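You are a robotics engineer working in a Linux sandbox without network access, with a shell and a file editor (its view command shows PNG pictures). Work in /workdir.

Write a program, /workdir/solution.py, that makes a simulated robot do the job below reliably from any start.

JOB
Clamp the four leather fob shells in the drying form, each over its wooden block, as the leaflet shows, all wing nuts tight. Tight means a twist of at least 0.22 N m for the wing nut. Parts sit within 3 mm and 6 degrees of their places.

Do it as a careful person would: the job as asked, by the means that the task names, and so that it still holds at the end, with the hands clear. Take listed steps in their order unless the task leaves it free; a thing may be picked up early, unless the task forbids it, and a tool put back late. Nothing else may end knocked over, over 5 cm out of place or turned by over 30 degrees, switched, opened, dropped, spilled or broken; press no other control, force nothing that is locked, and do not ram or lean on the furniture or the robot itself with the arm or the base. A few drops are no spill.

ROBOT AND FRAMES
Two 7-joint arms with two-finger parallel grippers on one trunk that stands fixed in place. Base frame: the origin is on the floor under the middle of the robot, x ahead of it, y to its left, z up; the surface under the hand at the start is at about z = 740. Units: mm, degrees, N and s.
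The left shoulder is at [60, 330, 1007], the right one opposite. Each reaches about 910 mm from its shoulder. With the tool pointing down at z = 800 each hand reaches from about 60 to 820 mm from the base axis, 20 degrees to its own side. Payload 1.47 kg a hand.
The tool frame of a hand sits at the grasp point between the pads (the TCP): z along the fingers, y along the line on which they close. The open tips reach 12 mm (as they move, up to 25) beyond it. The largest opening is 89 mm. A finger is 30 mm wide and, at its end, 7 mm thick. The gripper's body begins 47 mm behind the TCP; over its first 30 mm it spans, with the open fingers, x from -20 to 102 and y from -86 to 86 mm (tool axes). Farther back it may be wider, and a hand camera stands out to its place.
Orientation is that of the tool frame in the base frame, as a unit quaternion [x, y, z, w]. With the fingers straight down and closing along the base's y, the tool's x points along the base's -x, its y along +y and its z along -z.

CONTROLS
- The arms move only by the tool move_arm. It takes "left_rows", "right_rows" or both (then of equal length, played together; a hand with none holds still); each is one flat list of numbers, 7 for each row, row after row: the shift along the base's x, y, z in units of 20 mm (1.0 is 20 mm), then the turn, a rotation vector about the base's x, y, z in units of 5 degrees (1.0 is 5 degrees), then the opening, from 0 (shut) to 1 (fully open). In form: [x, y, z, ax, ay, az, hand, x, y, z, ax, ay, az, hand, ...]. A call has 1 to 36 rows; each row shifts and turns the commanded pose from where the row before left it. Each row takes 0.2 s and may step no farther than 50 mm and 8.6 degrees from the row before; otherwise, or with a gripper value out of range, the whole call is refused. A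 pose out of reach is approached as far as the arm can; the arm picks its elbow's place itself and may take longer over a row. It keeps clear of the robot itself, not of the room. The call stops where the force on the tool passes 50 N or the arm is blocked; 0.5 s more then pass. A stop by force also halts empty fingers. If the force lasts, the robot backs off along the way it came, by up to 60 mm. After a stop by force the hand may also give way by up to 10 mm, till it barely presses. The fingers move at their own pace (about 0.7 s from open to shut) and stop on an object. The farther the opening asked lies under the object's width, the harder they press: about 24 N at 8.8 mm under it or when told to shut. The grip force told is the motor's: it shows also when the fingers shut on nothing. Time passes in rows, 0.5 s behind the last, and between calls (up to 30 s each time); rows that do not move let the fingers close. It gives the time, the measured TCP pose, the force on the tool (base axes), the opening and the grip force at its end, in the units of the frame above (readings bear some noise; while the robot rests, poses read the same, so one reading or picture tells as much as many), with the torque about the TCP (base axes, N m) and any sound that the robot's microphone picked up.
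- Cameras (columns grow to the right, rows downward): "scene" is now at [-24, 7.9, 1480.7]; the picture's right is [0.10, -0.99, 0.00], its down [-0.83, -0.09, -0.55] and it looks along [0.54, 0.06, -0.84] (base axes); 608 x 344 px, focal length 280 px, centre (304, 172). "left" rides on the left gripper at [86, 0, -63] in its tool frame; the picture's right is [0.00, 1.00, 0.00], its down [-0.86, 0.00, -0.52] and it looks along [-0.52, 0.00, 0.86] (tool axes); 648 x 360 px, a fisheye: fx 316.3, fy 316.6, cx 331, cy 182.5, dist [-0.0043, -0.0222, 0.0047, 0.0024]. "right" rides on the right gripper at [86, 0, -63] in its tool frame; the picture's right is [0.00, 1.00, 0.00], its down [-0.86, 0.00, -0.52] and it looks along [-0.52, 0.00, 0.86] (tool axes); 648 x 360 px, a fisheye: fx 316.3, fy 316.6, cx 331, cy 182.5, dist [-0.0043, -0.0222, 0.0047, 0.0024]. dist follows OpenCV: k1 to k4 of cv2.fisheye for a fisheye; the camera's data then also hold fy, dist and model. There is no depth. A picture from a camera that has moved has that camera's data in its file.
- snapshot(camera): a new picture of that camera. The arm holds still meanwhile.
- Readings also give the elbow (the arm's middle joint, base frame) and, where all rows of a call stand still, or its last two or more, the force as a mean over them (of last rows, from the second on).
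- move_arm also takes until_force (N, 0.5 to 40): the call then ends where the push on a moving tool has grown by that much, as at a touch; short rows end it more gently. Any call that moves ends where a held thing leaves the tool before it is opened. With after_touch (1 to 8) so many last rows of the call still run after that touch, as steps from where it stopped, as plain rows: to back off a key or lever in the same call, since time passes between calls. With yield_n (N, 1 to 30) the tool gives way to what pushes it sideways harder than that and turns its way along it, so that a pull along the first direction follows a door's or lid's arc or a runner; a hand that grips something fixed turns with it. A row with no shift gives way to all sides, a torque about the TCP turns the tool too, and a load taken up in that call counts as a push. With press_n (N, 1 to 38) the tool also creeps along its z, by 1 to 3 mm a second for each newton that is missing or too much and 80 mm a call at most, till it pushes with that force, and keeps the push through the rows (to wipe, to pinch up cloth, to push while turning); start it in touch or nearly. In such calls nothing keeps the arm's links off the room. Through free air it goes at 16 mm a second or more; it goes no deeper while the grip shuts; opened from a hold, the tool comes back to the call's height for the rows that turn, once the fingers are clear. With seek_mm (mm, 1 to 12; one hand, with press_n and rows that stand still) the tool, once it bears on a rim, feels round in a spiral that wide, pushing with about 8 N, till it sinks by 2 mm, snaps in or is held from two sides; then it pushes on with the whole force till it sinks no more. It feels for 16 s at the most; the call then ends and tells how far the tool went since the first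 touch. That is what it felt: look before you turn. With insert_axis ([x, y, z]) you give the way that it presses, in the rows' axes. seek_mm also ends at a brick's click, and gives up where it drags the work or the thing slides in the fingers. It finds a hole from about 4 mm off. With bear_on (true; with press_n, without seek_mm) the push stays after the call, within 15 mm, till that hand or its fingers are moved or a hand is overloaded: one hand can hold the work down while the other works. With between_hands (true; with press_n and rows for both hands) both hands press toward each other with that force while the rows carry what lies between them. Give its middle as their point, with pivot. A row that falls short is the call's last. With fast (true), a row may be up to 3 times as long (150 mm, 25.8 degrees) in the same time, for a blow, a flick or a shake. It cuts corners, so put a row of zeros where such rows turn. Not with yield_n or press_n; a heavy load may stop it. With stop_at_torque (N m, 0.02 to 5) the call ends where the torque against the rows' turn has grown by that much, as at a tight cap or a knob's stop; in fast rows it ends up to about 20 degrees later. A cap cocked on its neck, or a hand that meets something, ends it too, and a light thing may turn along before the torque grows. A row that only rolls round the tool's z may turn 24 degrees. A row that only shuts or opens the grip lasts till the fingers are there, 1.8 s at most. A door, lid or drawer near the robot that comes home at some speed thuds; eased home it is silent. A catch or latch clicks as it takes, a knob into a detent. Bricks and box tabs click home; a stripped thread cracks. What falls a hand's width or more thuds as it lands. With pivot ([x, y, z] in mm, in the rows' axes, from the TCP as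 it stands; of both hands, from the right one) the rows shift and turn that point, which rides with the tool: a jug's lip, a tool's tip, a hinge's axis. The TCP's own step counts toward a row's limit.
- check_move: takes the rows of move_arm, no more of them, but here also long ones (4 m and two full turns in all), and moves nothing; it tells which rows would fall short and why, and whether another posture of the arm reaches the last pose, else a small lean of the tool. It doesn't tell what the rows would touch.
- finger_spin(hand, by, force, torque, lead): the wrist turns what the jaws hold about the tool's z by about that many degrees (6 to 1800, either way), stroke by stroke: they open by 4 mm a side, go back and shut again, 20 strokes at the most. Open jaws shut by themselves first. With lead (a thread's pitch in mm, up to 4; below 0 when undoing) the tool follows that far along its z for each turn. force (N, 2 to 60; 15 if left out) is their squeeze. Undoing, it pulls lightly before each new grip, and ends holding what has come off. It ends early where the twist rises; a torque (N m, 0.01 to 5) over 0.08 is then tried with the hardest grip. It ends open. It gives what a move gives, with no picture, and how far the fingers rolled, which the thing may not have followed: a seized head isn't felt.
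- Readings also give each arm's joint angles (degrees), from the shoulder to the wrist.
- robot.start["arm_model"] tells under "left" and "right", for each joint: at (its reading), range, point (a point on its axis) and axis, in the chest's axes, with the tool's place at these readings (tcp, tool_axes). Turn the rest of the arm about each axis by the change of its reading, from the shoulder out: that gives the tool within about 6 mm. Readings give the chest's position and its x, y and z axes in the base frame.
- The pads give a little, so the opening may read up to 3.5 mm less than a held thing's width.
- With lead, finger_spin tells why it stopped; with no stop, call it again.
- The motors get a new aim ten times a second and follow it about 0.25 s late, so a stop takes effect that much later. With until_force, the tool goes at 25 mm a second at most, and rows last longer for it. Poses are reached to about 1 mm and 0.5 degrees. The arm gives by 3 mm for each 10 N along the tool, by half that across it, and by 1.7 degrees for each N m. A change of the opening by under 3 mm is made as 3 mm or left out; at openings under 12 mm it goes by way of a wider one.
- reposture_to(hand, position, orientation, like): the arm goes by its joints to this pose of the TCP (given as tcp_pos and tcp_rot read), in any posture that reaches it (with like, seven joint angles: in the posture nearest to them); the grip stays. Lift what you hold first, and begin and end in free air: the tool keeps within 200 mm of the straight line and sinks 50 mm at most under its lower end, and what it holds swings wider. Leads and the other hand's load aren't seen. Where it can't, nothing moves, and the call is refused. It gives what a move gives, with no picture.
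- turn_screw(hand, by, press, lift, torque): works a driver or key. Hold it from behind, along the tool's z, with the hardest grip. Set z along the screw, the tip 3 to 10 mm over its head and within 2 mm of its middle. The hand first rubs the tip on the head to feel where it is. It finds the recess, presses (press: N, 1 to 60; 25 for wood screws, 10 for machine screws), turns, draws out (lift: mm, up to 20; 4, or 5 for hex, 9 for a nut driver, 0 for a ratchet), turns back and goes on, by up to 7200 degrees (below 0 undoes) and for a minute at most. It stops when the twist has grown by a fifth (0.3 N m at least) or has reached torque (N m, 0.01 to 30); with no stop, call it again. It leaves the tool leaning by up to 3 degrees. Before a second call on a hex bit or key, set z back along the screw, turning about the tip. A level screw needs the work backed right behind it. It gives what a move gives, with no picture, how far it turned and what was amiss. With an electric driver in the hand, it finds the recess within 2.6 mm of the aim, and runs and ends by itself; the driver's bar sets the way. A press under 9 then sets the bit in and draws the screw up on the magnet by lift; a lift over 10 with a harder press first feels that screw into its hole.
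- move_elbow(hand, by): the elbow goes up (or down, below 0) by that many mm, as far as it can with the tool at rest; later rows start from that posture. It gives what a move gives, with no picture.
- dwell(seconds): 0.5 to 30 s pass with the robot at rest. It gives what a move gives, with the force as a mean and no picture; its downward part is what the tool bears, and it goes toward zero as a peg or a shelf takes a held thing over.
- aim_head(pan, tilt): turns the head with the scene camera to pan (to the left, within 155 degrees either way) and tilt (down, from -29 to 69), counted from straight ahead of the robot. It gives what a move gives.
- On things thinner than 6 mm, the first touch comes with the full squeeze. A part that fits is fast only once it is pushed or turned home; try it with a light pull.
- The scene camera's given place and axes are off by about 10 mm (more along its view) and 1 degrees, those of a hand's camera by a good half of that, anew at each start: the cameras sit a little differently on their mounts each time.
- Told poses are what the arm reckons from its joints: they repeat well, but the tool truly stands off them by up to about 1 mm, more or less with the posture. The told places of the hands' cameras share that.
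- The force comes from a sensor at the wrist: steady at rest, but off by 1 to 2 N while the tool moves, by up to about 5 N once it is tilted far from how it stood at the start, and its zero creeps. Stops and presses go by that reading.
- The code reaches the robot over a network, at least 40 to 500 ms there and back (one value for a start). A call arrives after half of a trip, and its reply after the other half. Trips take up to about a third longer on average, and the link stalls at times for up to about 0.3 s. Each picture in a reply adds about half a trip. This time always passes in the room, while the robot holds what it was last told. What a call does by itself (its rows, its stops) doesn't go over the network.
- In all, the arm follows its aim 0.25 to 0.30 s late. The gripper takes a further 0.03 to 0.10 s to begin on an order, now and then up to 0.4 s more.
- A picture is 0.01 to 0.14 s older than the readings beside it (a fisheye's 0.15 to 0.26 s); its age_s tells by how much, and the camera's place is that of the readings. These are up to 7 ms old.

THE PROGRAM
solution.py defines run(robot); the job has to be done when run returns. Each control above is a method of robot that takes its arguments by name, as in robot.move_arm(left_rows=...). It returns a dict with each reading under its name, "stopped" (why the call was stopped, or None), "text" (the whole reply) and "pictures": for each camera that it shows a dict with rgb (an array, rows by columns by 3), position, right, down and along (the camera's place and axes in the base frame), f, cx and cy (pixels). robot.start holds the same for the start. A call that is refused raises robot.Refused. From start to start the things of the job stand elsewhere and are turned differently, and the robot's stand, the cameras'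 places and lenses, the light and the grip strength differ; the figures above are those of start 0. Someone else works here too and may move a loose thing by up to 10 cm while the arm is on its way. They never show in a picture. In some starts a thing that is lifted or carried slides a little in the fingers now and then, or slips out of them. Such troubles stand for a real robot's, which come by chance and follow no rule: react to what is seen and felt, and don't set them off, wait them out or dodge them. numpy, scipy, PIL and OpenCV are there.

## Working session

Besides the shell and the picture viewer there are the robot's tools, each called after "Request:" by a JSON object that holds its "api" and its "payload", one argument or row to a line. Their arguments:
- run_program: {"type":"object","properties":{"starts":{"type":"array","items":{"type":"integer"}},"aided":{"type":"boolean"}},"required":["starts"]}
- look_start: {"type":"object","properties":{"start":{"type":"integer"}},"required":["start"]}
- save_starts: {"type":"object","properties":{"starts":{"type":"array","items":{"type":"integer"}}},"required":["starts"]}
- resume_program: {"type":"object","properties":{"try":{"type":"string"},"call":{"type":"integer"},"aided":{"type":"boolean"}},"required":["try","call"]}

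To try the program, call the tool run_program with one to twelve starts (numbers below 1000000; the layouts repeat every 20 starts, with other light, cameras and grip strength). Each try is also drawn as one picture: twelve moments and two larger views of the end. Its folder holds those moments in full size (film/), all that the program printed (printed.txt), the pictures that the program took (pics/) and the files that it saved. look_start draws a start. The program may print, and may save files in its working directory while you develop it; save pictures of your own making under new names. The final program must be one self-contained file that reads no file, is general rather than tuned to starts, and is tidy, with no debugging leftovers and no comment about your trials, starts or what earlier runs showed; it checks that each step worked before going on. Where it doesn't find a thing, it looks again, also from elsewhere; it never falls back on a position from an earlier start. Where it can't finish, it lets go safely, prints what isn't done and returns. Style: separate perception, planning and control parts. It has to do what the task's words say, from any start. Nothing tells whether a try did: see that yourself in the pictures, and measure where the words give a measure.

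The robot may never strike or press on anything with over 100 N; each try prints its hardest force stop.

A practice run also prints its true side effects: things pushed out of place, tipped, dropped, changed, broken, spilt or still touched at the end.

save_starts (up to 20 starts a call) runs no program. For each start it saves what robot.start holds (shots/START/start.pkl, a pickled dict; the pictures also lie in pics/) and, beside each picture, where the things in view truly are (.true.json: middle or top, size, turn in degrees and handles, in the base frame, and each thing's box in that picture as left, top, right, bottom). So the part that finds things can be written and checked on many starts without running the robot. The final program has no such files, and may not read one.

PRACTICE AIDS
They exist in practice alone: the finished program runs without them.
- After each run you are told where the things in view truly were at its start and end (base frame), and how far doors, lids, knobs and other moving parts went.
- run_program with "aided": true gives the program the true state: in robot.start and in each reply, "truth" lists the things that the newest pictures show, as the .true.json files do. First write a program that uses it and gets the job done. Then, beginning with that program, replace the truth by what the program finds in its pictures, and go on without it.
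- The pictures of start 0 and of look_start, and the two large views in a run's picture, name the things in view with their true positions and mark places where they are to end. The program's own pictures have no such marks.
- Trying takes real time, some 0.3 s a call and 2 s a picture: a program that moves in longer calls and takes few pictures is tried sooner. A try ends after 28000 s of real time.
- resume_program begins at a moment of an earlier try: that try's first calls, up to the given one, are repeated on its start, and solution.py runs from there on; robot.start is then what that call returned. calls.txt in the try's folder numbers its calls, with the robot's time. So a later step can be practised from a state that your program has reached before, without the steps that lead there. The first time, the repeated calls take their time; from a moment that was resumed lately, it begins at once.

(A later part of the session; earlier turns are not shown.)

```bash
cd /workdir; cat src/c_perception.py
```

```text
# ======================================================================================
# Perception: shapes are found by colour, then laid onto the edges in the pictures
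# ======================================================================================

CAMERA_MOUNT = pose((86.1, 0, -63), turn(Y, -31.15) @ turn(Z, 90))

# Spreads of a guessed pose: x, y, z in mm, turns about them in degrees.
LOOSE = (10, 10, 5, 8, 8, 15)
LEVEL = (20, 20, 1, 0.01, 0.01, 6)


def blur(image, sigma):
    return cv2.GaussianBlur(image, (0, 0), sigma)


def sample(image, pixels):
    pixels = pixels.astype(np.float32)
    return cv2.remap(image, pixels[..., 0], pixels[..., 1], cv2.INTER_LINEAR, borderMode=cv2.BORDER_REPLICATE)


def fill_hull(image, pixels, value):
    cv2.fillConvexPoly(image, cv2.convexHull(np.round(pixels).astype(np.int32)), value)


def round_kernel(size):
    return cv2.getStructuringElement(cv2.MORPH_ELLIPSE, (size, size))


class Grid:
    """A level map whose columns run along x and whose rows run along y."""

    def __init__(self, low, high, cell):
        self.low, self.cell = np.array(low[:2], float), cell
        self.columns, self.rows = ((np.array(high[:2]) - self.low) / cell + 1).astype(int)

    def pixels(self, points):
        return (np.asarray(points)[..., :2] - self.low) / self.cell

    def places(self, pixels):
        return np.asarray(pixels) * self.cell + self.low

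    def all_places(self, z):
        places = self.places(np.dstack(np.meshgrid(np.arange(self.columns), np.arange(self.rows))))
        return np.dstack([places, np.full(places.shape[:2], z)])


TABLE_HEIGHT = 740.0
WORK_AREA = Grid((330, -450), (800, 450), 5.0)


class Optics:
    """What is learnt about one camera: how it sits on its mount, and how it shows the mat."""

    def __init__(self):
        self.correction = np.eye(4)
        self.mat_samples = []

    def learn_mat(self, tones):
        """Take a sample of the mat's colour from tones of the work area, where it is the least red of large things."""
        colours = tones[tones[:, 0] > np.log(30), 1:]
        if len(colours) > 1000:
            colour = np.median(colours[colours[:, 0] <= np.quantile(colours[:, 0], 0.15)], axis=0)
            for _ in range(3):
                colour = np.median(colours[np.linalg.norm(colours - colour, axis=1) < 0.08], axis=0)
            self.mat_samples.append(colour)

    @property
    def mat_colour(self):
        return np.median(self.mat_samples or [(-0.13, 0.24)], axis=0)


class View:
    """One picture with its camera. The gap of the fingers is given for a hand's camera."""

    def __init__(self, picture, optics, gap=None):
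        axes = np.column_stack([picture["right"], picture["down"], picture["along"]])
        self.told = pose(picture["position"], Rotation.from_matrix(axes).as_matrix())
        self.tool = self.told @ inverse(CAMERA_MOUNT)
        self.optics, self.gap = optics, gap
        self.focal = np.array([picture["f"], picture.get("fy", picture["f"])])
        self.centre = np.array([picture["cx"], picture["cy"]])
        self.fisheye = picture["dist"] if picture.get("model") == "fisheye" else None
        self.rgb = blur(picture["rgb"].astype(np.float32), 0.7)
        self.glare = self.rgb[..., 1] > 245
        self.rgb *= max(95 / (self.rgb.mean() + 1), 1)
        self.size = np.array(self.rgb.shape[1::-1])
        logs = np.log(blur(self.rgb, 0.7) + 4)
        self.tones = np.dstack([logs[..., 1], logs[..., 0] - logs[..., 1], logs[..., 1] - logs[..., 2]])
        if len(optics.mat_samples) < 7:
            tones, known = self.from_above(WORK_AREA, TABLE_HEIGHT)
            optics.learn_mat(tones[known])
        self.tones[..., 1:] -= optics.mat_colour

    @property
    def camera(self):
        return self.told @ self.optics.correction

    @property
    def eye(self):
        return self.camera[:3, 3]

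    def project(self, points, camera=None):
        camera = self.camera if camera is None else camera
        seen = (np.asarray(points) - camera[:3, 3]) @ camera[:3, :3]
        if self.fisheye is None:
            return seen[..., :2] / np.maximum(seen[..., 2:], 1) * self.focal + self.centre
        radius = np.linalg.norm(seen[..., :2], axis=-1, keepdims=True) + 1e-9
        angle = np.arctan2(radius, seen[..., 2:])
        bent = angle * np.polyval(np.r_[self.fisheye[::-1], 1], np.minimum(angle, 1.4) ** 2)
        return seen[..., :2] * bent / radius * self.focal + self.centre

    def on_level(self, pixels, z):
        """Where the lines of sight through these pixels meet the level z."""
        plane = (np.asarray(pixels, float) - self.centre) / self.focal
        bent = np.linalg.norm(plane, axis=-1, keepdims=True) + 1e-9
        angle = np.arctan(bent)
        if self.fisheye is not None:
            for _ in range(8):
                angle = bent / np.polyval(np.r_[self.fisheye[::-1], 1], angle ** 2)
        rays = np.concatenate([plane * np.sin(angle) / bent, np.cos(angle)], -1) @ self.camera[:3, :3].T
        return self.eye + rays * (z - self.eye[2]) / np.minimum(rays[..., 2:], -1e-3)

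    def hidden(self, covers=()):
        """Mask of what the picture's border, the fingers and the covers (shape, pose) hide."""
        mask = np.ones(self.size[::-1], np.uint8)
        mask[1:-1, 1:-1] = 0
        bodies = [carry(T, body) for shape, T in covers for body in shape.bodies]
        if self.gap is not None:
            bodies += [carry(self.tool, body) for body in finger_bodies(round(self.gap))]
            columns, rows = np.meshgrid(np.arange(self.size[0]), np.arange(self.size[1]))
            mask[np.hypot(columns - self.centre[0], rows - self.centre[1]) > self.focal[0]] = 1
        for body in bodies:
            fill_hull(mask, self.project(body), 1)
        return cv2.dilate(mask, round_kernel(7)).astype(np.float32)

    def from_above(self, grid, z, covers=()):
        """The tones of the level z on a grid, and where they are known."""
        pixels = self.project(grid.all_places(z))
        return sample(self.tones, pixels), sample(self.hidden(covers), pixels) < 0.5


class Overhead:
    """A view redrawn as from straight above its camera, true to scale on the level z."""

    def __init__(self, view, grid, z, covers):
        self.eye, self.grid, self.z = view.eye, grid, z
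        self.tones, self.known = view.from_above(grid, z, covers)
        scaled = self.tones * np.float32((1, 3, 2))
        dx, dy = (cv2.Sobel(scaled, -1, i, 1 - i) / 8 for i in (1, 0))
        across = [np.linalg.norm(dx * np.cos(a) + dy * np.sin(a), axis=2) for a in np.arange(8) * np.pi / 8]
        edges = [np.tanh(np.maximum(across[k] - across[k - 4], 0) / 0.05).astype(np.float32) for k in range(8)]
        self.edges = np.array([np.where(self.known, blur(cv2.dilate(edge, round_kernel(3)), 0.7), np.float32(0.25))
                               for edge in edges])

    def project(self, points):
        return self.grid.pixels(self.eye + (points - self.eye) * (self.z - self.eye[2]) / (points - self.eye)[..., 2:])

    def likeness(self, colour, radius):
        """How much of the colour there is near each cell, from 0 to 1."""
        like = np.exp(-0.5 * np.square((self.tones[..., 1:] - colour) / 0.09).sum(2)) * self.known
        size = radius / self.grid.cell
        return cv2.dilate(blur(like.astype(np.float32), size / 5), round_kernel(int(size / 3) * 2 + 1))


def edge_normals(corners):
    sides = np.roll(corners, -1, 0) - corners
    return unit(np.c_[sides[:, 1], -sides[:, 0]])


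def mirrors_ceiling(sight, normals):
    """Whether polished faces, seen from the directions `sight`, show the bright ceiling rather than the table."""
    facing = (sight * normals).sum(1)
    return (facing > 0) & (2 * facing * normals[:, 2] > sight[:, 2])


def visible_marks(shape, T, view):
    """The marks that face the view, as rows of point, normal in the picture, and style."""
    points, styles = shape.marks[:, :3], shape.marks[:, 9]
    places, outward, faces = carry(T, points), shape.marks[:, 3:6] @ T[:3, :3].T, shape.marks[:, 6:9] @ T[:3, :3].T
    sight = unit(view.eye - places)
    contrast = np.where(styles == GLINT, 1 * mirrors_ceiling(sight, faces) - mirrors_ceiling(sight, outward), 1)
    tangents = view.project(places + 0.1 * np.cross(faces, outward)) - view.project(places)
    normals = unit(np.c_[-tangents[:, 1], tangents[:, 0]]) * contrast[:, None]
    return np.c_[points, normals, styles][((sight * faces).sum(1) > 0.3) & (contrast != 0)]


def contour(shape, T, view, step=3.0):
    """The shape's edges as the view would show them: points of the shape, normals in the picture, styles."""
    hulls = []
    for body in shape.drawn:
        pixels = view.project(carry(T, body))
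        order = cv2.convexHull(pixels.astype(np.float32), returnPoints=False)[:, 0]
        hulls.append((body[order], pixels[order]))
    rows, from_top = [], (view.eye - T[:3, 3]) @ T[:3, 2] > 0
    for body, (points, corners) in zip(shape.drawn, hulls):
        lengths = np.linalg.norm(np.roll(corners, -1, 0) - corners, axis=1)
        run = np.r_[0, np.cumsum(lengths)]
        along = np.arange(step / 2, run[-1], step)
        side = np.searchsorted(run, along) - 1
        share = ((along - run[side]) / lengths[side])[:, None]
        between = points[side] + share * (np.roll(points, -1, 0) - points)[side]
        pixels = corners[side] + share * (np.roll(corners, -1, 0) - corners)[side]
        outside = np.ones(len(side), bool)
        for _, other in hulls:
            if other is not corners:
                normals = edge_normals(other)
                outside &= (pixels @ normals.T - (other * normals).sum(1)).max(1) > 1
        shown = (outside | (body is shape.dome and from_top)) & (between[:, 2] > shape.sunk_to)
        rows.append(np.c_[between, edge_normals(corners)[side], np.where(outside, OUTLINE, SHADE)][shown])
    rows.append(visible_marks(shape, T, view))
    rows = np.vstack(rows)
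    return rows[:, :3], rows[:, 3:5], rows[:, 5].astype(int)


class Edges:
    """For each visible point of a shape's contour, the best edge of the picture within `reach` pixels."""

    def __init__(self, shape, T, view, hidden, reach):
        points, normals, styles = contour(shape, T, view)
        pixels = view.project(carry(T, points))
        visible = sample(hidden, pixels[:, None])[:, 0] < 0.5 if len(points) else np.zeros(0, bool)
        self.view, self.total = view, len(points)
        self.points, self.normals, self.styles = points[visible], normals[visible], styles[visible]
        self.found, self.strength = pixels[visible], np.zeros(visible.sum())
        if visible.any():
            self._search(reach)

    def _search(self, reach):
        offsets = np.arange(-reach - 2.5, reach + 2.51, 0.5)
        colours = sample(self.view.rgb, self.found[:, None] + offsets[:, None] * self.normals[:, None])
        colours /= colours.mean(1, keepdims=True) + 12
        change = colours[:, 6:-2] - colours[:, 2:-6]
        brighter = change.mean(2)
        hue = np.hypot(change[..., 0] - change[..., 1], 0.7 * (change[..., 1] - change[..., 2]))
        groove = ((colours[:, 8:] + colours[:, :-8]) / 2 - colours[:, 4:-4]).mean(2)
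        slope, contrast = (colours[:, 8:] - colours[:, :-8]).mean(2), np.hypot(brighter, 3 * hue)
        response = np.choose(self.styles[:, None], [contrast, -brighter, 2 * groove, 3 * hue - brighter, brighter, slope])
        offsets = offsets[4:-4]
        peak = (response[:, 1:-1] >= response[:, :-2]) & (response[:, 1:-1] > response[:, 2:])
        merit = np.where(peak, response[:, 1:-1], 0) * np.exp(-0.5 * (offsets[1:-1] / reach) ** 2)
        best, index = merit.argmax(1) + 1, np.arange(len(merit))
        before, top, after = (response[index, best + k] for k in (-1, 0, 1))
        fine = np.clip((after - before) / (2 * np.maximum(2 * top - before - after, 1e-6)), -1, 1)
        self.found = self.found + (offsets[best] + 0.5 * fine)[:, None] * self.normals
        self.strength = np.where(merit.max(1) > 0, np.clip((top - 0.025) / 0.1, 0, 1), 0)

    def misses(self, T, camera=None):
        return ((self.view.project(carry(T, self.points), camera) - self.found) * self.normals).sum(1)

    def agreement(self, T):
        return np.sqrt(self.strength) * np.exp(-0.5 * (self.misses(T) / np.where(self.styles == SHADE, 2, 1)) ** 2)


def robust_step(misses, weights, offset, spread, softness):
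    """Gauss-Newton step for misses(step), drawn toward -offset with the given spread."""
    step, probe = np.zeros(len(offset)), 0.02
    start = misses(step)
    slopes = np.column_stack([(misses(probe * axis) - start) / probe for axis in np.eye(len(step))])
    prior = np.diag(1 / np.square(np.asarray(spread, float)))
    for _ in range(6):
        weighted = slopes.T * weights / (1 + ((start + slopes @ step) / softness) ** 2)
        step = -np.linalg.solve(weighted @ slopes + prior, weighted @ start + prior @ offset)
    return step


class Sighting:
    """A fitted pose, with the shares of its outer and inner contour that lie on edges of the pictures."""

    def __init__(self, shape, T, quality=0.0, detail=0.0, visible=0.0, sight=Z):
        self.shape, self.pose, self.quality, self.detail, self.visible = shape, T, quality, detail, visible
        self.sight = sight  # The direction from which it was seen, along which the pose is least sure.

    @property
    def centre(self):
        return self.shape.centre(self.pose)

    @property
    def merit(self):
        return self.quality * (0.6 + 0.4 * self.detail) * min(self.visible + 0.4, 1)


def fit(shape, guess, views, spread, reaches=(6, 4, 2, 2), covers=(), axes=np.eye(3), start=None):
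    """Lay the shape onto the views. The spread of the guess is given along `axes`."""
    both_axes = np.kron(np.eye(2), axes)
    hidden = [view.hidden(covers) for view in views]
    T = guess if start is None else start
    for reach in reaches:
        edges = [Edges(shape, T, view, mask, reach) for view, mask in zip(views, hidden)]
        weights = np.concatenate([e.strength * np.where(e.styles == SHADE, 0.15, 1) for e in edges])
        step = robust_step(lambda s: np.concatenate([e.misses(nudged(T, both_axes @ s)) for e in edges]),
                           weights, both_axes.T @ difference(T, guess), spread, max(reach / 3, 0.7))
        T = nudged(T, both_axes @ step)
    agreements = [e.agreement(T) for e in edges]
    outer = [a[e.styles < HOLE] for a, e in zip(agreements, edges)]
    inner = np.concatenate([a[e.styles >= HOLE] for a, e in zip(agreements, edges)])
    return Sighting(shape, T, quality=min((a.mean() for a in outer if len(a) >= 10), default=0.0),
                    detail=inner.mean() if len(inner) >= 10 else 0.8,
                    visible=max(len(e.points) / max(e.total, 1) for e in edges), sight=unit(views[-1].eye - T[:3, 3]))


def fit_thoroughly(shape, guess, views, spread, reaches=(6, 4, 2, 2), **options):
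    """fit(), begun anew from jolts of the best pose so far, as edges that lie close are easily mistaken."""
    best = fit(shape, guess, views, spread, reaches, **options)
    jolts = np.diag([1.5, 1.5, 1.5, 7, 7, 7])
    for jolt in np.vstack([jolts, -jolts])[::-1]:
        if best.quality < 0.8:
            other = fit(shape, guess, views, spread, (3, 2, 2), start=nudged(best.pose, jolt), **options)
            best = other if other.merit > best.merit + 0.01 else best
    return best


def tempered(sighting, guess, view, covers):
    """The fitted pose, drawn back to the guess in each direction that only a few, far or slanting edges vouch for."""
    T = sighting.pose
    edges = Edges(sighting.shape, T, view, view.hidden(covers), 2)
    step = robust_step(lambda s: edges.misses(nudged(T, s)), edges.agreement(T), difference(T, guess),
                       (0.2, 0.2, 0.3, 0.01, 0.01, 0.2), softness=100)
    return nudged(T, step)


def search(shape, sides, view, middle, span, covers=(), count=16, yaws=None):
    """Rough poses, best first, in which the shape may rest on one of the sides within the span round the middle."""
    z, tile = middle[2] + min(shape.middle[2], 7), 64
    cell = 1.4 * (view.eye[2] - z) / view.focal[0]
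    margin, tiles = int(2.2 * shape.radius / cell + 8), int(2 * span / cell / tile + 1)
    half = (tiles * tile / 2 + margin) * cell
    grid = Grid(np.subtract(middle, half), np.add(middle, half), cell)
    top = Overhead(view, grid, z, covers)
    likeness = top.likeness(shape.colour, shape.radius)
    windows = np.lib.stride_tricks.sliding_window_view(top.edges, (tile, tile), axis=(1, 2))
    yaw_step = np.clip(np.degrees(4 * cell / shape.radius), 3, 20)
    rests = [shape.resting(turn(Z, yaw) @ swing(side, -Z), middle[2]) for side in sides
             for yaw in np.arange(*(yaws or (0, 360 if any(side[:2]) else shape.period)), yaw_step)]
    best, which = np.zeros(likeness.shape, np.float32), np.zeros(likeness.shape, int)
    for corner in margin + tile * np.array(list(np.ndindex(tiles, tiles))):
        area = np.s_[corner[1]:corner[1] + tile, corner[0]:corner[0] + tile]
        if likeness[area].max() < 0.3:
            continue
        scores = []
        for rest in rests:
            T = shifted(rest, (*grid.places(corner + tile // 2), 0))
            points, normals, _ = contour(shape, T, top, step=2.0)
            keep = slice(None, None, len(points) // 120 + 1)
            starts = np.round(top.project(carry(T, points[keep]))).astype(int) - tile // 2
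            columns, rows = np.clip(starts, 0, np.array(windows.shape[2:0:-1]) - 1).T
            direction = np.round(np.arctan2(normals[keep, 1], normals[keep, 0]) / (np.pi / 8)).astype(int) % 8
            scores.append(windows[direction, rows, columns].mean(0))
        best[area], which[area] = np.max(scores, 0) * np.minimum(likeness[area] / 0.4, 1), np.argmax(scores, 0)
    found = []
    while len(found) < count and best.max() > 0.3:
        row, column = np.unravel_index(best.argmax(), best.shape)
        found.append(shifted(rests[which[row, column]], (*grid.places((column, row)), 0)))
        cv2.circle(best, (int(column), int(row)), int(0.2 * shape.radius / cell + 2), 0, -1)
    return found


def looks_right(sighting, view, covers=(), on_table=False):
    """Whether the picture has the shape's colour within its outline. A wing nut shows it only where it glints."""
    shape, mask = sighting.shape, np.zeros(view.size[::-1], np.uint8)
    for body in shape.bodies:
        fill_hull(mask, view.project(carry(sighting.pose, body)), 1)
    shown = view.hidden(covers) < 0.5
    inside = shown & (cv2.erode(mask, round_kernel(3)) > 0)
    around = shown & (cv2.dilate(mask, round_kernel(15)) > cv2.dilate(mask, round_kernel(7)))
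    unlike = np.linalg.norm(view.tones[..., 1:] - shape.colour, axis=2)
    coloured = (unlike < 0.3) | view.glare if shape is WASHER else unlike < 0.14
    within, without = (np.sum(coloured & area) / max(area.sum(), 1) for area in (inside, around))
    return within > 0.45 if shape is not NUT else within > 0.15 + 1.5 * without * on_table


def overlap(a, b):
    """Whether two sightings cannot both be true."""
    if (a.shape is FRAME) != (b.shape is FRAME):
        return False
    return norm((a.centre - b.centre)[:2]) < 0.55 * (a.shape.radius + b.shape.radius)


def distinct(sightings):
    """The best of each group of sightings that overlap."""
    kept = []
    for sighting in sorted(sightings, key=lambda s: -s.merit):
        if not any(overlap(sighting, other) for other in kept):
            kept.append(sighting)
    return kept


def spot(shapes, view, middle, span, covers, any_side=True, on_table=True):
    """The loose parts that a view shows within the span round the middle, which also gives their level."""
    found = []
    for shape in shapes:
        sides = shape.usual_sides + (shape.other_sides if any_side else ())
        for T in search(shape, sides, view, middle, span, covers):
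            sighting = fit(shape, T, [view], LOOSE, (4, 3, 2, 2), covers)
            if sighting.merit > 0.45 and looks_right(sighting, view, covers, on_table):
                found.append(sighting)
    return distinct(found)


def find_large(shape, view, middle, span, covers=(), yaws=None, spread=LEVEL):
    """The base, the frame or the leaflet in a view, or None."""
    guesses = search(shape, shape.usual_sides, view, middle, span, covers, yaws=yaws)
    found = [fit(shape, T, [view], spread, (8, 5, 3, 2), covers) for T in guesses]
    found = [s for s in found if s.merit > 0.4 and looks_right(s, view, covers)]
    return max(found, key=lambda s: s.merit, default=None)


def refit_leaflet(guess, view, covers):
    """The leaflet's pose from a view of its foot, or the guess if that is not seen well."""
    starts = [guess @ pose((x, y, 0)) for x in (-30, -10, 10) for y in (-15, 15)]
    found = [fit(LEAFLET, guess, [view], (20, 20, 0.01, 0.01, 0.01, 2), (14, 8, 4, 2), covers, start=T) for T in starts]
    best = max(found, key=lambda s: s.quality)
    return best.pose if best.quality > 0.7 else guess


def find_stud(over, base_top, view, covers):
    """How far the stud stands from where it is expected, under the pose `over`."""
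    guess = pose((*over[:2, 3], base_top))
    seen = fit_thoroughly(STUD, guess, [view], (0.7, 0.7, 0.1, 0.01, 0.01, 0.01), (3, 2, 2), covers=covers)
    return (seen.pose - guess)[:3, 3] * (1, 1, 0) * (seen.quality > 0.55 and seen.visible > 0.55)


def turned_over(shape, T):
    about_middle = pose(shape.middle, turn(X, 180)) @ pose(-shape.middle)
    return T @ about_middle


def identify(part, views, covers=()):
    """What lies where the part was seen, from close views, or None. Other parts and ways of lying are tried too."""

    def best_of(guesses):
        found = [fit(shape, T, views, LOOSE, (10, 6, 4, 2, 2), covers) for shape, T in guesses]
        found = [s for s in found if norm((s.centre - part.centre)[:2]) < 20 + part.shape.radius]
        return max(found, key=lambda s: s.merit + 0.03 * (tilt(s.pose) < 35) + 0.05 * (s.shape is part.shape),
                   default=Sighting(part.shape, part.pose))

    best = best_of([(part.shape, part.pose)])
    if best.merit < 0.8:
        foot = (*part.centre[:2], part.shape.bottom(part.pose))
        guesses = [(shape, T) for shape in ([FRAME] if part.shape is FRAME else SMALL_PARTS)
                   for T in search(shape, shape.usual_sides + shape.other_sides, views[-1], foot, 30, count=5)]
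        guesses += [(part.shape, shifted(part.pose, nearer * part.sight)) for nearer in (-12, 12, 24)]
        best = best_of([(best.shape, best.pose)] + guesses)
    shape = best.shape
    if (0, 0, 1) in shape.other_sides:
        best = best_of([(shape, best.pose), (shape, turned_over(shape, best.pose))])
    best = fit_thoroughly(best.shape, best.pose, views, LOOSE, (2, 2), covers=covers)
    if best.merit < 0.5 or not any(looks_right(best, view, covers) for view in views):
        return None
    if shape is WASHER and tilt(best.pose) > 90:
        best.pose = turned_over(shape, best.pose)
    return best


def fit_held(shape, grip, view):
    """The held part in the tool frame, given as `grip` before it may have slid or swung between the pads."""
    guess, axes, pads = view.tool @ grip, view.tool[:3, :3], pose((0, 0, fingertip(view.gap) - 5))
    best = fit_thoroughly(shape, guess, [view], (1, 1.5, 2, 1.5, 4, 3), axes=axes)
    if best.merit < 0.72:
        for swung, slid in itertools.product((0, -12, 12, -25, 25), (0, 4, 9)):
            seed = view.tool @ pads @ pose((0, 0, slid), turn(Y, swung)) @ inverse(pads) @ grip
            other = fit(shape, seed, [view], (3, 1.5, 3, 1.5, 6, 3), axes=axes)
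            if other.merit > best.merit + 0.05:
                best = other
    best.pose = inverse(view.tool) @ best.pose
    return best


def fit_in_place(shape, guess, view, covers):
    """A part that is expected in its place on the form, or None."""
    seen = fit_thoroughly(shape, guess, [view], (1.5, 1.5, 1, 1.5, 1.5, 5), covers=covers)
    return seen if seen.merit > 0.45 and (shape is not WASHER or looks_right(seen, view, covers)) else None


def fit_on_stud(guess, view):
    """A wing nut on its stud, however far it may have turned from the guess."""
    spread, reaches = (1.5, 1.5, 2, 0.3, 0.3, 10), (10, 6, 4, 2, 2)
    best = fit_thoroughly(NUT, guess, [view], spread, reaches)
    if best.quality < 0.62:
        others = [fit(NUT, guess @ level_pose(0, 0, 0, yaw), [view], spread, reaches) for yaw in range(30, 151, 20)]
        best = max([best] + others, key=lambda s: s.quality + 0.05 * (s is best))
    return best


def calibrate(views, seen, guess, height_spread):
    """Fit the camera's place on its mount, and the frame's pose, to views in which the frame was `seen`."""
    optics, T = views[0].optics, guess
    edges = [Edges(FRAME, FRAME.twin_nearest(S, T), view, view.hidden(), 3) for view, S in zip(views, seen)]
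    for number, softness in enumerate((20, 6, 2, 1, 0.7, 0.7)):
        if number >= 3:
            edges = [Edges(FRAME, T, view, view.hidden(), 3) for view in views]

        def misses(step):
            correction = nudged(optics.correction, step[6:])
            return np.concatenate([e.misses(nudged(T, step[:6]), e.view.told @ correction) for e in edges])

        offset = np.r_[difference(T, guess), difference(optics.correction, np.eye(4))]
        spread = (30, 30, height_spread, 0.005, 0.005, 10, 5, 5, 5, 0.6, 0.6, 0.6)
        step = robust_step(misses, np.concatenate([e.strength for e in edges]), offset, spread, softness)
        T, optics.correction = nudged(T, step[:6]), nudged(optics.correction, step[6:])
    return Sighting(FRAME, T, min(e.agreement(T).mean() for e in edges if len(e.points)), 1.0, 1.0)


BOARD_HEIGHT, UNKNOWN_HEIGHT = 7.0, 30.0


def ground_heights(view, grid, table, covers=()):
    """How high the ground may be over the table, told by its colour, and where the view shows it."""
    tones, known = view.from_above(grid, table, covers)
    tones = blur(tones, 1.0)
    lit = tones[..., 0] > np.log(20)
    mat = lit & (np.linalg.norm(tones[..., 1:] - MAT, axis=2) < 0.09)
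    board = lit & (np.linalg.norm(tones[..., 1:] - WOOD, axis=2) < 0.16)
    heights = np.select([mat, board], [0, BOARD_HEIGHT], UNKNOWN_HEIGHT).astype(np.float32)
    thin_seams_removed = cv2.morphologyEx(heights, cv2.MORPH_OPEN, round_kernel(5))
    return np.maximum(thin_seams_removed, np.minimum(heights, BOARD_HEIGHT)), known


def table_corners(view, grid, table):
    """The corners of the rectangle round the mat."""
    heights, known = ground_heights(view, grid, table)
    mat = cv2.morphologyEx(((heights == 0) & known).astype(np.uint8), cv2.MORPH_OPEN, round_kernel(9))
    _, labels, stats, _ = cv2.connectedComponentsWithStats(mat)
    areas = stats[1:, cv2.CC_STAT_AREA]
    large = np.isin(labels, 1 + np.flatnonzero(areas > 0.05 * areas.max(initial=0)))
    if not large.any():
        return None
    return grid.places(cv2.boxPoints(cv2.minAreaRect(cv2.findNonZero(large.astype(np.uint8)))))
```

```bash
cd /workdir; cat src/d_planning.py
```

```text
# ======================================================================================
# Planning: where there is room, how a part is held, and the way there
# ======================================================================================

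SIDES = {"left": 1, "right": -1}
OTHER = {"left": "right", "right": "left"}
SHOULDER = {side: np.array([60.0, 330.0 * sign, 1007.0]) for side, sign in SIDES.items()}
UPPER_ARM, FOREARM, WRIST_OFFSET, HAND_LENGTH, PEDESTAL_RADIUS = 297.7, 351.2, 76.0, 247.0, 85.0
WRIST_POINTS = box((-45, 45), (-45, 45), (-62, 0), 45)
FINGERS_DOWN = np.diag([1.0, -1.0, -1.0])
WALL_HEIGHT = 2000.0
UPRIGHT = 35  # A part that is tilted less than this stands on its foot.
LEAN_RANGE = (-20, 85)
DETOUR = 60.0  # The cost of putting a part down to take it anew.
ROW_SHIFT, ROW_TURN = 45.0, 8.0


def hand_pose(place, facing, lean=0.0):
    """Fingers down, with the camera on the side `facing`. A lean swings the fingers to that side."""
    return pose(place, turn(Z, facing) @ FINGERS_DOWN @ turn(Y, lean))


def facing_of(tool):
    return azimuth(tool[:3, 1]) + 90


def bearing(side, place):
    return azimuth(np.asarray(place)[:2] - SHOULDER[side][:2])


def twist_of(side, tool):
    """How far the hand is turned from facing away from its shoulder."""
    return wrap(facing_of(tool) - bearing(side, tool[:3, 3]))


def posture(side, tool):
    """With the elbow up: how near the arm is to its limits of reach, bend and roll (1 is at them), and its wrist."""
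    along = tool[:3, 2]
    root = tool[:3, 3] - HAND_LENGTH * along - SHOULDER[side]
    offset = unit(root * (1, 1, 0))
    for _ in range(4):
        wrist = root - WRIST_OFFSET * offset
        stretch = norm(wrist)
        cosine = (FOREARM ** 2 + stretch ** 2 - UPPER_ARM ** 2) / (2 * FOREARM * stretch)
        slope = np.arcsin(wrist[2] / stretch) - np.arccos(min(cosine, 1)) - np.radians(12.75)
        forearm = unit(wrist * (1, 1, 0)) * np.cos(slope) + Z * np.sin(slope)
        offset = unit(forearm - along * (forearm @ along))
    bend, roll = angle_between(forearm, along), azimuth(offset @ tool[:3, :3]) * SIDES[side]
    loads = [(stretch - 560) / 78, (220 - stretch) / 95, (45 - bend) / 27, (roll - 90) / 78, (-roll - 90) / 62]
    return np.maximum(loads, 0), SHOULDER[side] + wrist


@dataclass
class Hold:
    """A part between the fingers: its pose in the tool frame, its width there, and where it lay."""

    shape: Shape
    grip: np.ndarray
    width: float
    origin: np.ndarray

    def tool_for(self, T):
        return T @ inverse(self.grip)

    @property
    def points(self):
        return carry(self.grip, box(*zip(self.shape.points.min(0), self.shape.points.max(0)), 10))

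    @property
    def upright(self):
        """Whether the part stands about upright when the fingers point down."""
        return angle_between(self.grip[:3, 2], -Z) < UPRIGHT

    def put_down_leans(self):
        """Leans of the hand at which the part, let go, ends upright, or else on its side, or else as it is.

        Yields the detours that are then needed in all, and the leans with their costs.
        """
        up = self.grip[:3, 2]
        righting = (np.degrees(np.arctan2(up[0], -up[2])) + 110) % 360 - 110
        for detours, wanted, slack in ((1, righting, self.shape.topple), (2, righting - 90, 20)):
            leans = np.unique(np.clip(wanted - np.linspace(0, slack, 5), *LEAN_RANGE))
            leans = [(lean, 8 * ((wanted - lean) / slack) ** 2) for lean in leans if abs(wanted - lean) < slack + 0.1]
            if leans and abs(up[1]) < 0.5:
                yield detours, leans
        yield 3, [(0.0, 0.0)]


class World:
    """What is known of the table and the things on it."""

    def __init__(self):
        self.table = TABLE_HEIGHT
        self.grid = Grid((-150, -1100), (1400, 1100), 3.0)
        self.ground = np.full((self.grid.rows, self.grid.columns), UNKNOWN_HEIGHT, np.float32)
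        self.walls = np.zeros_like(self.ground)
        self.corners = self.base = self.leaflet = None
        self.parking = {}  # For each side, where its hand waits while the other one works.
        self.loose = []  # Sightings of the parts that are yet to be fitted.
        self.fitted = {}  # For each filled place, its part's pose in the base's frame.

    def fitted_things(self):
        return [(place.shape, self.base @ T) for place, T in self.fitted.items()]

    def things(self, without=None):
        large = [(shape, T) for shape, T in ((BASE, self.base), (LEAFLET, self.leaflet)) if T is not None]
        return large + self.fitted_things() + [(s.shape, s.pose) for s in self.loose if s is not without]

    def fence_in(self, corners):
        """Take all beyond the table's sides and far edge for a wall, and mark the arms' pedestals."""
        self.corners, self.walls = corners.astype(np.float32), np.zeros_like(self.ground)
        normals = edge_normals(corners)
        normals *= np.sign(((corners - corners.mean(0)) * normals).sum(1, keepdims=True))
        places = self.grid.all_places(0)[..., :2]
        for corner, normal in zip(corners, normals):
            if normal[0] > normals[:, 0].min():
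                self.walls[(places - corner) @ normal > -10] = WALL_HEIGHT
        for shoulder in SHOULDER.values():
            self.walls[np.linalg.norm(places - shoulder[:2], axis=2) < PEDESTAL_RADIUS] = WALL_HEIGHT

    def map_ground(self, view):
        heights, known = ground_heights(view, self.grid, self.table, self.things())
        sight = self.grid.all_places(self.table) - view.eye
        known &= np.linalg.norm(sight[..., :2], axis=2) < -1.7 * sight[..., 2]
        self.ground[known] = heights[known]

    def note(self, sightings):
        """Take in newly seen loose parts. Of two accounts of one spot, the clearer stays."""
        fitted = [Sighting(shape, T) for shape, T in self.fitted_things()]
        new = [s for s in sightings if not any(s.shape is f.shape and norm(s.centre - f.centre) < 6 for f in fitted)]
        on_table = [s for s in new if cv2.pointPolygonTest(self.corners, s.centre[:2].tolist(), True) > -15]
        self.loose = distinct(on_table + self.loose)

    def forget(self, part):
        self.loose = [s for s in self.loose if s is not part]

    def vacate(self, part):
        """Note that a loose part has been picked up, which leaves the ground under it bare."""
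        self.forget(part)
        height = BOARD_HEIGHT * (part.shape.bottom(part.pose) > self.table + BOARD_HEIGHT / 2)
        bare = np.zeros_like(self.ground)
        fill_hull(bare, self.grid.pixels(carry(part.pose, part.shape.points)), 1)
        self.ground[bare > 0] = height

    def level_under(self, point):
        """The height of the table there, or of the form."""
        if np.all(np.abs(carry(inverse(self.base), point)[:2]) < BASE.points.max(0)[:2]):
            return self.base[2, 3] + FRAME_TOP * (STEPS["frame"][0] in self.fitted)
        return self.table + BOARD_HEIGHT / 2


class Relief:
    """The heights of all that a hand might meet: `close` for the fingers, `wide` with a margin all round."""

    def __init__(self, world, without=None):
        self.world, self.grid = world, world.grid
        things = np.zeros_like(world.ground)
        bodies = [carry(T, body) for shape, T in world.things(without) for body in shape.bodies]
        for body in sorted(bodies, key=lambda points: points[:, 2].max()):
            fill_hull(things, self.grid.pixels(body), float(body[:, 2].max() - world.table))
        self.close = world.table + np.maximum(things, np.minimum(world.ground, BOARD_HEIGHT))
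        self.wide = world.table + cv2.dilate(np.maximum.reduce([things, world.ground, world.walls]), round_kernel(7))

    def room(self, points, heights):
        cells = np.clip(np.round(self.grid.pixels(points)).astype(int), 0, (self.grid.columns - 1, self.grid.rows - 1))
        return (points[:, 2] - heights[cells[:, 1], cells[:, 0]]).min()

    def arm_room(self, tool, wrist, more_points=np.zeros((0, 3))):
        return self.room(np.vstack([carry(tool, HAND_POINTS), carry(tool, more_points), wrist + WRIST_POINTS]), self.wide)

    def crowds(self, side, tool, wrist):
        """Whether the hand comes near the other arm, which is parked over the line from its shoulder to its hand."""
        other = OTHER[side]
        parked = np.linspace(SHOULDER[other], self.world.parking[other][:3, 3], 10)[:, None, :2]
        hand = np.array([tool[:3, 3], carry(tool, (0, 0, -HAND_LENGTH)), wrist])[:, :2]
        distances = np.linalg.norm(parked - hand, axis=2)
        return distances.min() < 220 or distances[0, 0] < 280 or SIDES[side] * tool[1, 3] < -230

    def cost(self, side, tool):
        """How awkward the pose is for the arm; infinite if it is out of reach or there is no room for the hand."""
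        loads, wrist = posture(side, tool)
        room = self.arm_room(tool, wrist) if loads.max() <= 1 and not self.crowds(side, tool, wrist) else -1
        return loads.sum() + 20 * np.sum(loads ** 5) + max(25 - room, 0) / 3 if room >= 0 else np.inf

    def free_spots(self, radius, spacing=14):
        """Places on the mat with nothing within the radius."""
        distance = cv2.distanceTransform((self.wide <= self.world.table).astype(np.uint8), cv2.DIST_L2, 3)
        rows, columns = np.nonzero(distance[::spacing, ::spacing] * self.grid.cell > radius)
        return self.grid.places(np.c_[columns, rows] * spacing)


def cheapest(options):
    """Of tuples that begin with a cost, the cheapest that is possible, or None."""
    return min((option for option in options if option[0] < np.inf), key=lambda option: option[0], default=None)


def rows_between(a, b):
    step = difference(b, a)
    return int(np.ceil(max(norm(step[:3]) / ROW_SHIFT, norm(step[3:]) / ROW_TURN)))


def blend(side, start, goal):
    """Poses from start to goal that keep off the shoulder and never wind the wrist through its limit."""
    ends = (start, goal)
    twists = np.array([twist_of(side, T) for T in ends])
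    leans = np.array([to_rotvec(hand_pose(0, facing_of(T))[:3, :3].T @ T[:3, :3]) for T in ends])
    inner = min(280, *(norm(T[:2, 3] - SHOULDER[side][:2]) for T in ends))
    turned = abs(twists[1] - twists[0] + wrap(bearing(side, goal[:3, 3]) - bearing(side, start[:3, 3])))
    count = max(rows_between(start, goal), int(np.hypot(turned, norm(leans[1] - leans[0])) / ROW_TURN + 1))
    poses = []
    for share in np.linspace(0, 1, count + 1):
        weights = np.array([1 - share, share])
        place = weights @ [start[:3, 3], goal[:3, 3]]
        outward = (place - SHOULDER[side]) * (1, 1, 0)
        place += unit(outward) * max(inner - norm(outward), 0)
        poses.append(hand_pose(place, bearing(side, place) + weights @ twists) @ pose(0, from_rotvec(weights @ leans)))
    return poses


def drawn_in(side, tool, by):
    """The pose with the fingers straight down, nearer to the shoulder by that much."""
    outward = (tool[:3, 3] - SHOULDER[side]) * (1, 1, 0)
    return hand_pose(tool[:3, 3] - unit(outward) * min(by, norm(outward) - 280), facing_of(tool))


def route(side, start, goal, carried, relief, margin=15.0):
    """Poses that take the tool and the carried points up, across and down again."""
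    allowed = max(1.05, *(posture(side, T)[0].max() for T in (start, goal)))
    ceiling = max(start[2, 3], goal[2, 3], relief.world.table + 260)
    options = []
    for by in (None, 0, 120, 260):
        stations = [start, goal] if by is None else [start, drawn_in(side, start, by), drawn_in(side, goal, by), goal]
        way = [T for a, b in zip(stations, stations[1:]) for T in blend(side, a, b)]
        needs = np.array([T[2, 3] + margin - relief.arm_room(T, posture(side, T)[1], carried) for T in way])
        level = needs[needs <= ceiling].max(initial=0)
        way = [shifted(T, Z * max(level - T[2, 3], 0)) for T in way]
        faults = np.sum(needs > ceiling) + sum(posture(side, T)[0].max() > allowed for T in way)
        options.append((100 * faults + len(way) + level / 20, way))
    way = cheapest(options)[1]
    rise = way[:1] * 2 if rows_between(start, way[0]) and way[0][2, 3] > start[2, 3] + 2 else []
    descent = [way[-1], goal] if way[-1][2, 3] > goal[2, 3] + 2 else [goal]
    return rise + way[1:-1] + (way[-1:] if len(descent) > 1 else []) + descent


def parking(side, relief):
    """A pose that leaves the form and the scene camera's view free."""
    headings = SIDES[side] * np.arange(25, -6, -10)
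    poses = [hand_pose((*(SHOULDER[side] + 350 * heading_vector(h))[:2], 980), h) for h in headings]
    beside = box((-60, 60), (-130, 130), (0, 0), 20)
    return next((T for T in poses if relief.room(carry(T, beside), relief.wide) > 0), poses[-1])


def aimed(target, distance, facing, lean):
    """The tool's pose when its camera looks at the target from that distance."""
    camera = hand_pose(0, facing, lean) @ CAMERA_MOUNT
    return hand_pose(np.asarray(target) - camera[:3, 3] - distance * camera[:3, 2], facing, lean)


def viewpoint(side, relief, target, distance, facing, lean=0.0):
    """Cost and pose for a look at the target, as near to the facing and lean as is easy, or None."""
    options = []
    for turned, leaned in itertools.product(range(-180, 180, 30), (0, 15, -15, 30, 45)):
        tool = aimed(target, distance, facing + turned, lean + leaned)
        fingers_free = relief.room(carry(tool, finger_points(FULL_GAP)), relief.wide) > 10
        options.append((relief.cost(side, tool) + abs(turned) / 20 + abs(leaned) / 4 if fingers_free else np.inf, tool))
    return cheapest(options)


def side_step(side, relief, tool, distance=75.0):
    """A pose beside this one for a second look."""
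    steps = [tool[:3, :3] @ direction * (1, 1, 0) for direction in (Y, -Y, (Y - X) / 1.4, (-Y - X) / 1.4)]
    poses = [shifted(tool, distance * step) for step in steps]
    return (cheapest((relief.cost(side, T) + k / 2, T) for k, T in enumerate(poses)) or (0, tool))[1]


@dataclass
class Grasp:
    side: str
    tool: np.ndarray
    hold: Hold
    opening: float
    cost: float
    detours: int = 0


def holds(part):
    """Cost, tool pose and width for each way to take the part."""
    shape, T = part.shape, part.pose
    standing, points = tilt(T) < UPRIGHT, carry(T, shape.points)
    if shape in (FRAME, WASHER):
        styles = [(0, 0, 0), (0, 25, 14), (0, -18, 14)] if shape is WASHER and standing else [(0, 0, 0)]
    elif standing:
        styles = [(0, 0, 0), (0.35, 0, 10), (-0.35, 0, 10), (0, 25, 14), (0, -18, 14)]
    else:
        styles = [(0.8 if tilt(T) < 135 else 0, 0, 0), (0.4, -30, 18), (0, 0, 14), (0, 25, 14)]
    closings = [(T[:3, :3] @ heading_vector(heading), cost) for heading, cost in shape.closings]
    if shape is NUT and not standing:
        closings = [(unit(T[:3, 0] * (1, 1, 0)), 0)]
    elif UPRIGHT <= tilt(T) < 135:
        closings.append((unit(T[:3, 2] * (1, 1, 0)), 10))
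    for (across, cost), sign, (offset, lean, more) in itertools.product(closings, (1, -1), styles):
        if abs(across[2]) > 0.6:
            continue
        down = -T[:3, 2] if standing else unit(across * across[2] - Z)
        axes = np.column_stack([np.cross(sign * across, down), sign * across, down])
        origin = carry(T, shape.waist if standing else shape.middle)
        local = (points - origin) @ axes
        depth = local[:, 2].max() - (shape.grip_height + FLANGE * (shape.dome is not None) if standing else 0.5)
        ahead = offset * np.ptp(local[:, 0]) / 2
        between = local[(np.abs(local[:, 0] - ahead) < 15) & (local[:, 2] < depth), 1]
        width = np.ptp(between)
        if width < FULL_GAP - 8:
            tip = pose((ahead, (between.min() + between.max()) / 2, depth - 5 * abs(np.sin(np.radians(lean)))), turn(Y, lean))
            yield cost + more, pose(origin, axes) @ tip @ pose((10 * np.sign(lean), 0, -fingertip(width))), width


def plan_placing(side, hold, place, relief, bias=lambda side, tool: 0):
    """Cost and pose in the base's frame for putting the held part straight into its place, or None."""
    if not hold.upright:
        return None
    tools = [hold.tool_for(relief.world.base @ T) for T in place.poses()]
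    return cheapest((relief.cost(side, tool) + bias(side, tool), T) for tool, T in zip(tools, place.poses()))


def stand_off(place, tool):
    """From where a held part is lined up with its place, so that it hides little of what guides it."""
    behind = 12 * heading_vector(facing_of(tool)) if place.on_stud else 90 * X * (place.shape is FRAME)
    return Z * (place.entry + 20) - behind


def plan_grasp(part, place, relief, bias=lambda side, tool: 0):
    """The best way to take the part for this place, or None. The relief leaves the part out."""
    options = []
    for (cost, tool, width), side in itertools.product(holds(part), SIDES):
        cost += relief.cost(side, tool) + bias(side, tool)
        if cost < np.inf:
            openings = [min(width + spare, FULL_GAP) for spare in (16, 12, 8)]
            rooms = [relief.room(carry(tool, finger_points(gap)), relief.close) for gap in openings]
            cramped, opening = cheapest((2 * k + 0.7 * max(-room, 0) + 4 * max(-room - 5, 0), gap)
                                        for k, (room, gap) in enumerate(zip(rooms, openings)))
            hold = Hold(part.shape, inverse(tool) @ part.pose, width, part.pose)
            options.append(Grasp(side, tool, hold, opening, cost + cramped))
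    best = None
    for grasp in sorted(options, key=lambda option: option.cost):
        if best is None or grasp.cost < best.cost:
            placing = plan_placing(grasp.side, grasp.hold, place, relief)
            grasp.detours = 0 if placing else next(grasp.hold.put_down_leans())[0]
            grasp.cost += placing[0] if placing else DETOUR * grasp.detours
            best = grasp if best is None or grasp.cost < best.cost else best
    return best


def settled(shape, T, level):
    """How a part that is let go in this pose comes to lie."""
    up = T[:3, 2]
    lies = Z if tilt(T) < shape.topple + 1 else -Z if tilt(T) > 135 else unit(up * (1, 1, 0))
    return shape.resting(swing(up, lies) @ T[:3, :3], level, shape.centre(T))


def put_down_spots(side, tool, hold, relief):
    """Points of free mat within the hand's reach, near to it and to the form; failing that, where the part lay."""
    world, shape = relief.world, hold.shape
    for spare in (22, 8):
        spots = [spot for spot in at_height(relief.free_spots(shape.radius + spare), world.table)
                 if relief.cost(side, hand_pose(spot + 30 * Z, bearing(side, spot))) < np.inf]
        if len(spots) >= 3:
            return sorted(spots, key=lambda spot: norm(spot - tool[:3, 3]) + norm(spot - world.base[:3, 3]))[:40]
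    return spots + [np.r_[shape.centre(hold.origin)[:2], shape.bottom(hold.origin)]]


def plan_put_down(side, tool, hold, place, relief):
    """The tool's pose for setting the held part down, so that it can be taken better, or None."""
    world, shape, fingers = relief.world, hold.shape, finger_points(hold.width)
    spots, plans = put_down_spots(side, tool, hold, relief), []
    for detours, leans in hold.put_down_leans():
        options = []
        for (lean, cost), spot, twist in itertools.product(leans, spots, range(-140, 141, 20)):
            turned = hand_pose(0, bearing(side, spot) + twist, lean) @ hold.grip
            goal = hold.tool_for(shape.resting(turned[:3, :3], spot[2], spot))
            drop = max(spot[2] - carry(goal, fingers)[:, 2].min(), 0)
            goal = shifted(goal, Z * drop)
            way = (apart(goal, tool) + apart(goal, world.base)) / 150 + abs(twist - twist_of(side, tool)) / 90
            options.append((relief.cost(side, goal) + cost + drop + way, goal))
        for rank, (cost, goal) in enumerate(sorted(options, key=lambda option: option[0])[:120]):
            if cost == np.inf or (rank > 15 and plans and cheapest(plans)[0] < DETOUR * detours):
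                break
            grasp = plan_grasp(Sighting(shape, settled(shape, goal @ hold.grip, world.table)), place, relief)
            plans.append((cost + (grasp.cost if grasp else 5 * DETOUR), goal))
        if plans and cheapest(plans)[0] < DETOUR * detours:
            break
    return cheapest(plans)[1] if plans else None


@dataclass
class NutGrip:
    """A way to hold a wing nut on its stud."""

    facing: float  # Of the hand, from the line of the wings.
    width: float
    height: float  # Of the fingertips over the base.


BY_TIPS = NutGrip(90, WING_SPAN, WASHER_TOP + HUB_HEIGHT)
BY_FLATS = NutGrip(0, WING_THICKNESS + 1, STUD_HEIGHT + 2)


def turning_pose(stud, facing, grip=BY_TIPS):
    """The hand on a wing nut; `stud` is the stud's point in the base's top face."""
    return hand_pose(stud + Z * (grip.height + fingertip(grip.width)), facing)


def plan_strokes(place, relief, bias=lambda side, tool: 0):
    """Cost, side and the facing at which the half turns of a wing nut end, or None."""
    stud = carry(relief.world.base, place.pose[:3, 3] * (1, 1, 0))
    options = []
    for side, twist in itertools.product(SIDES, range(-150, -29, 20)):
        sweep = [turning_pose(stud, bearing(side, stud) + twist + more) for more in range(0, 181, 20)]
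        options.append((max(relief.cost(side, T) for T in sweep) + bias(side, sweep[0]), side, facing_of(sweep[0])))
    return cheapest(options)


def plan_pull(world):
    """How far the base has to come toward the robot so that the hands can work at all of its studs."""
    for distance in range(0, 41, 5):
        moved = copy.copy(world)
        moved.base = shifted(world.base, -X * distance)
        relief = Relief(moved)
        plans = [plan_strokes(place, relief) for place in STEPS["wing nuts"]]
        if all(plan and plan[0] < 6 for plan in plans):
            break
    return distance
```

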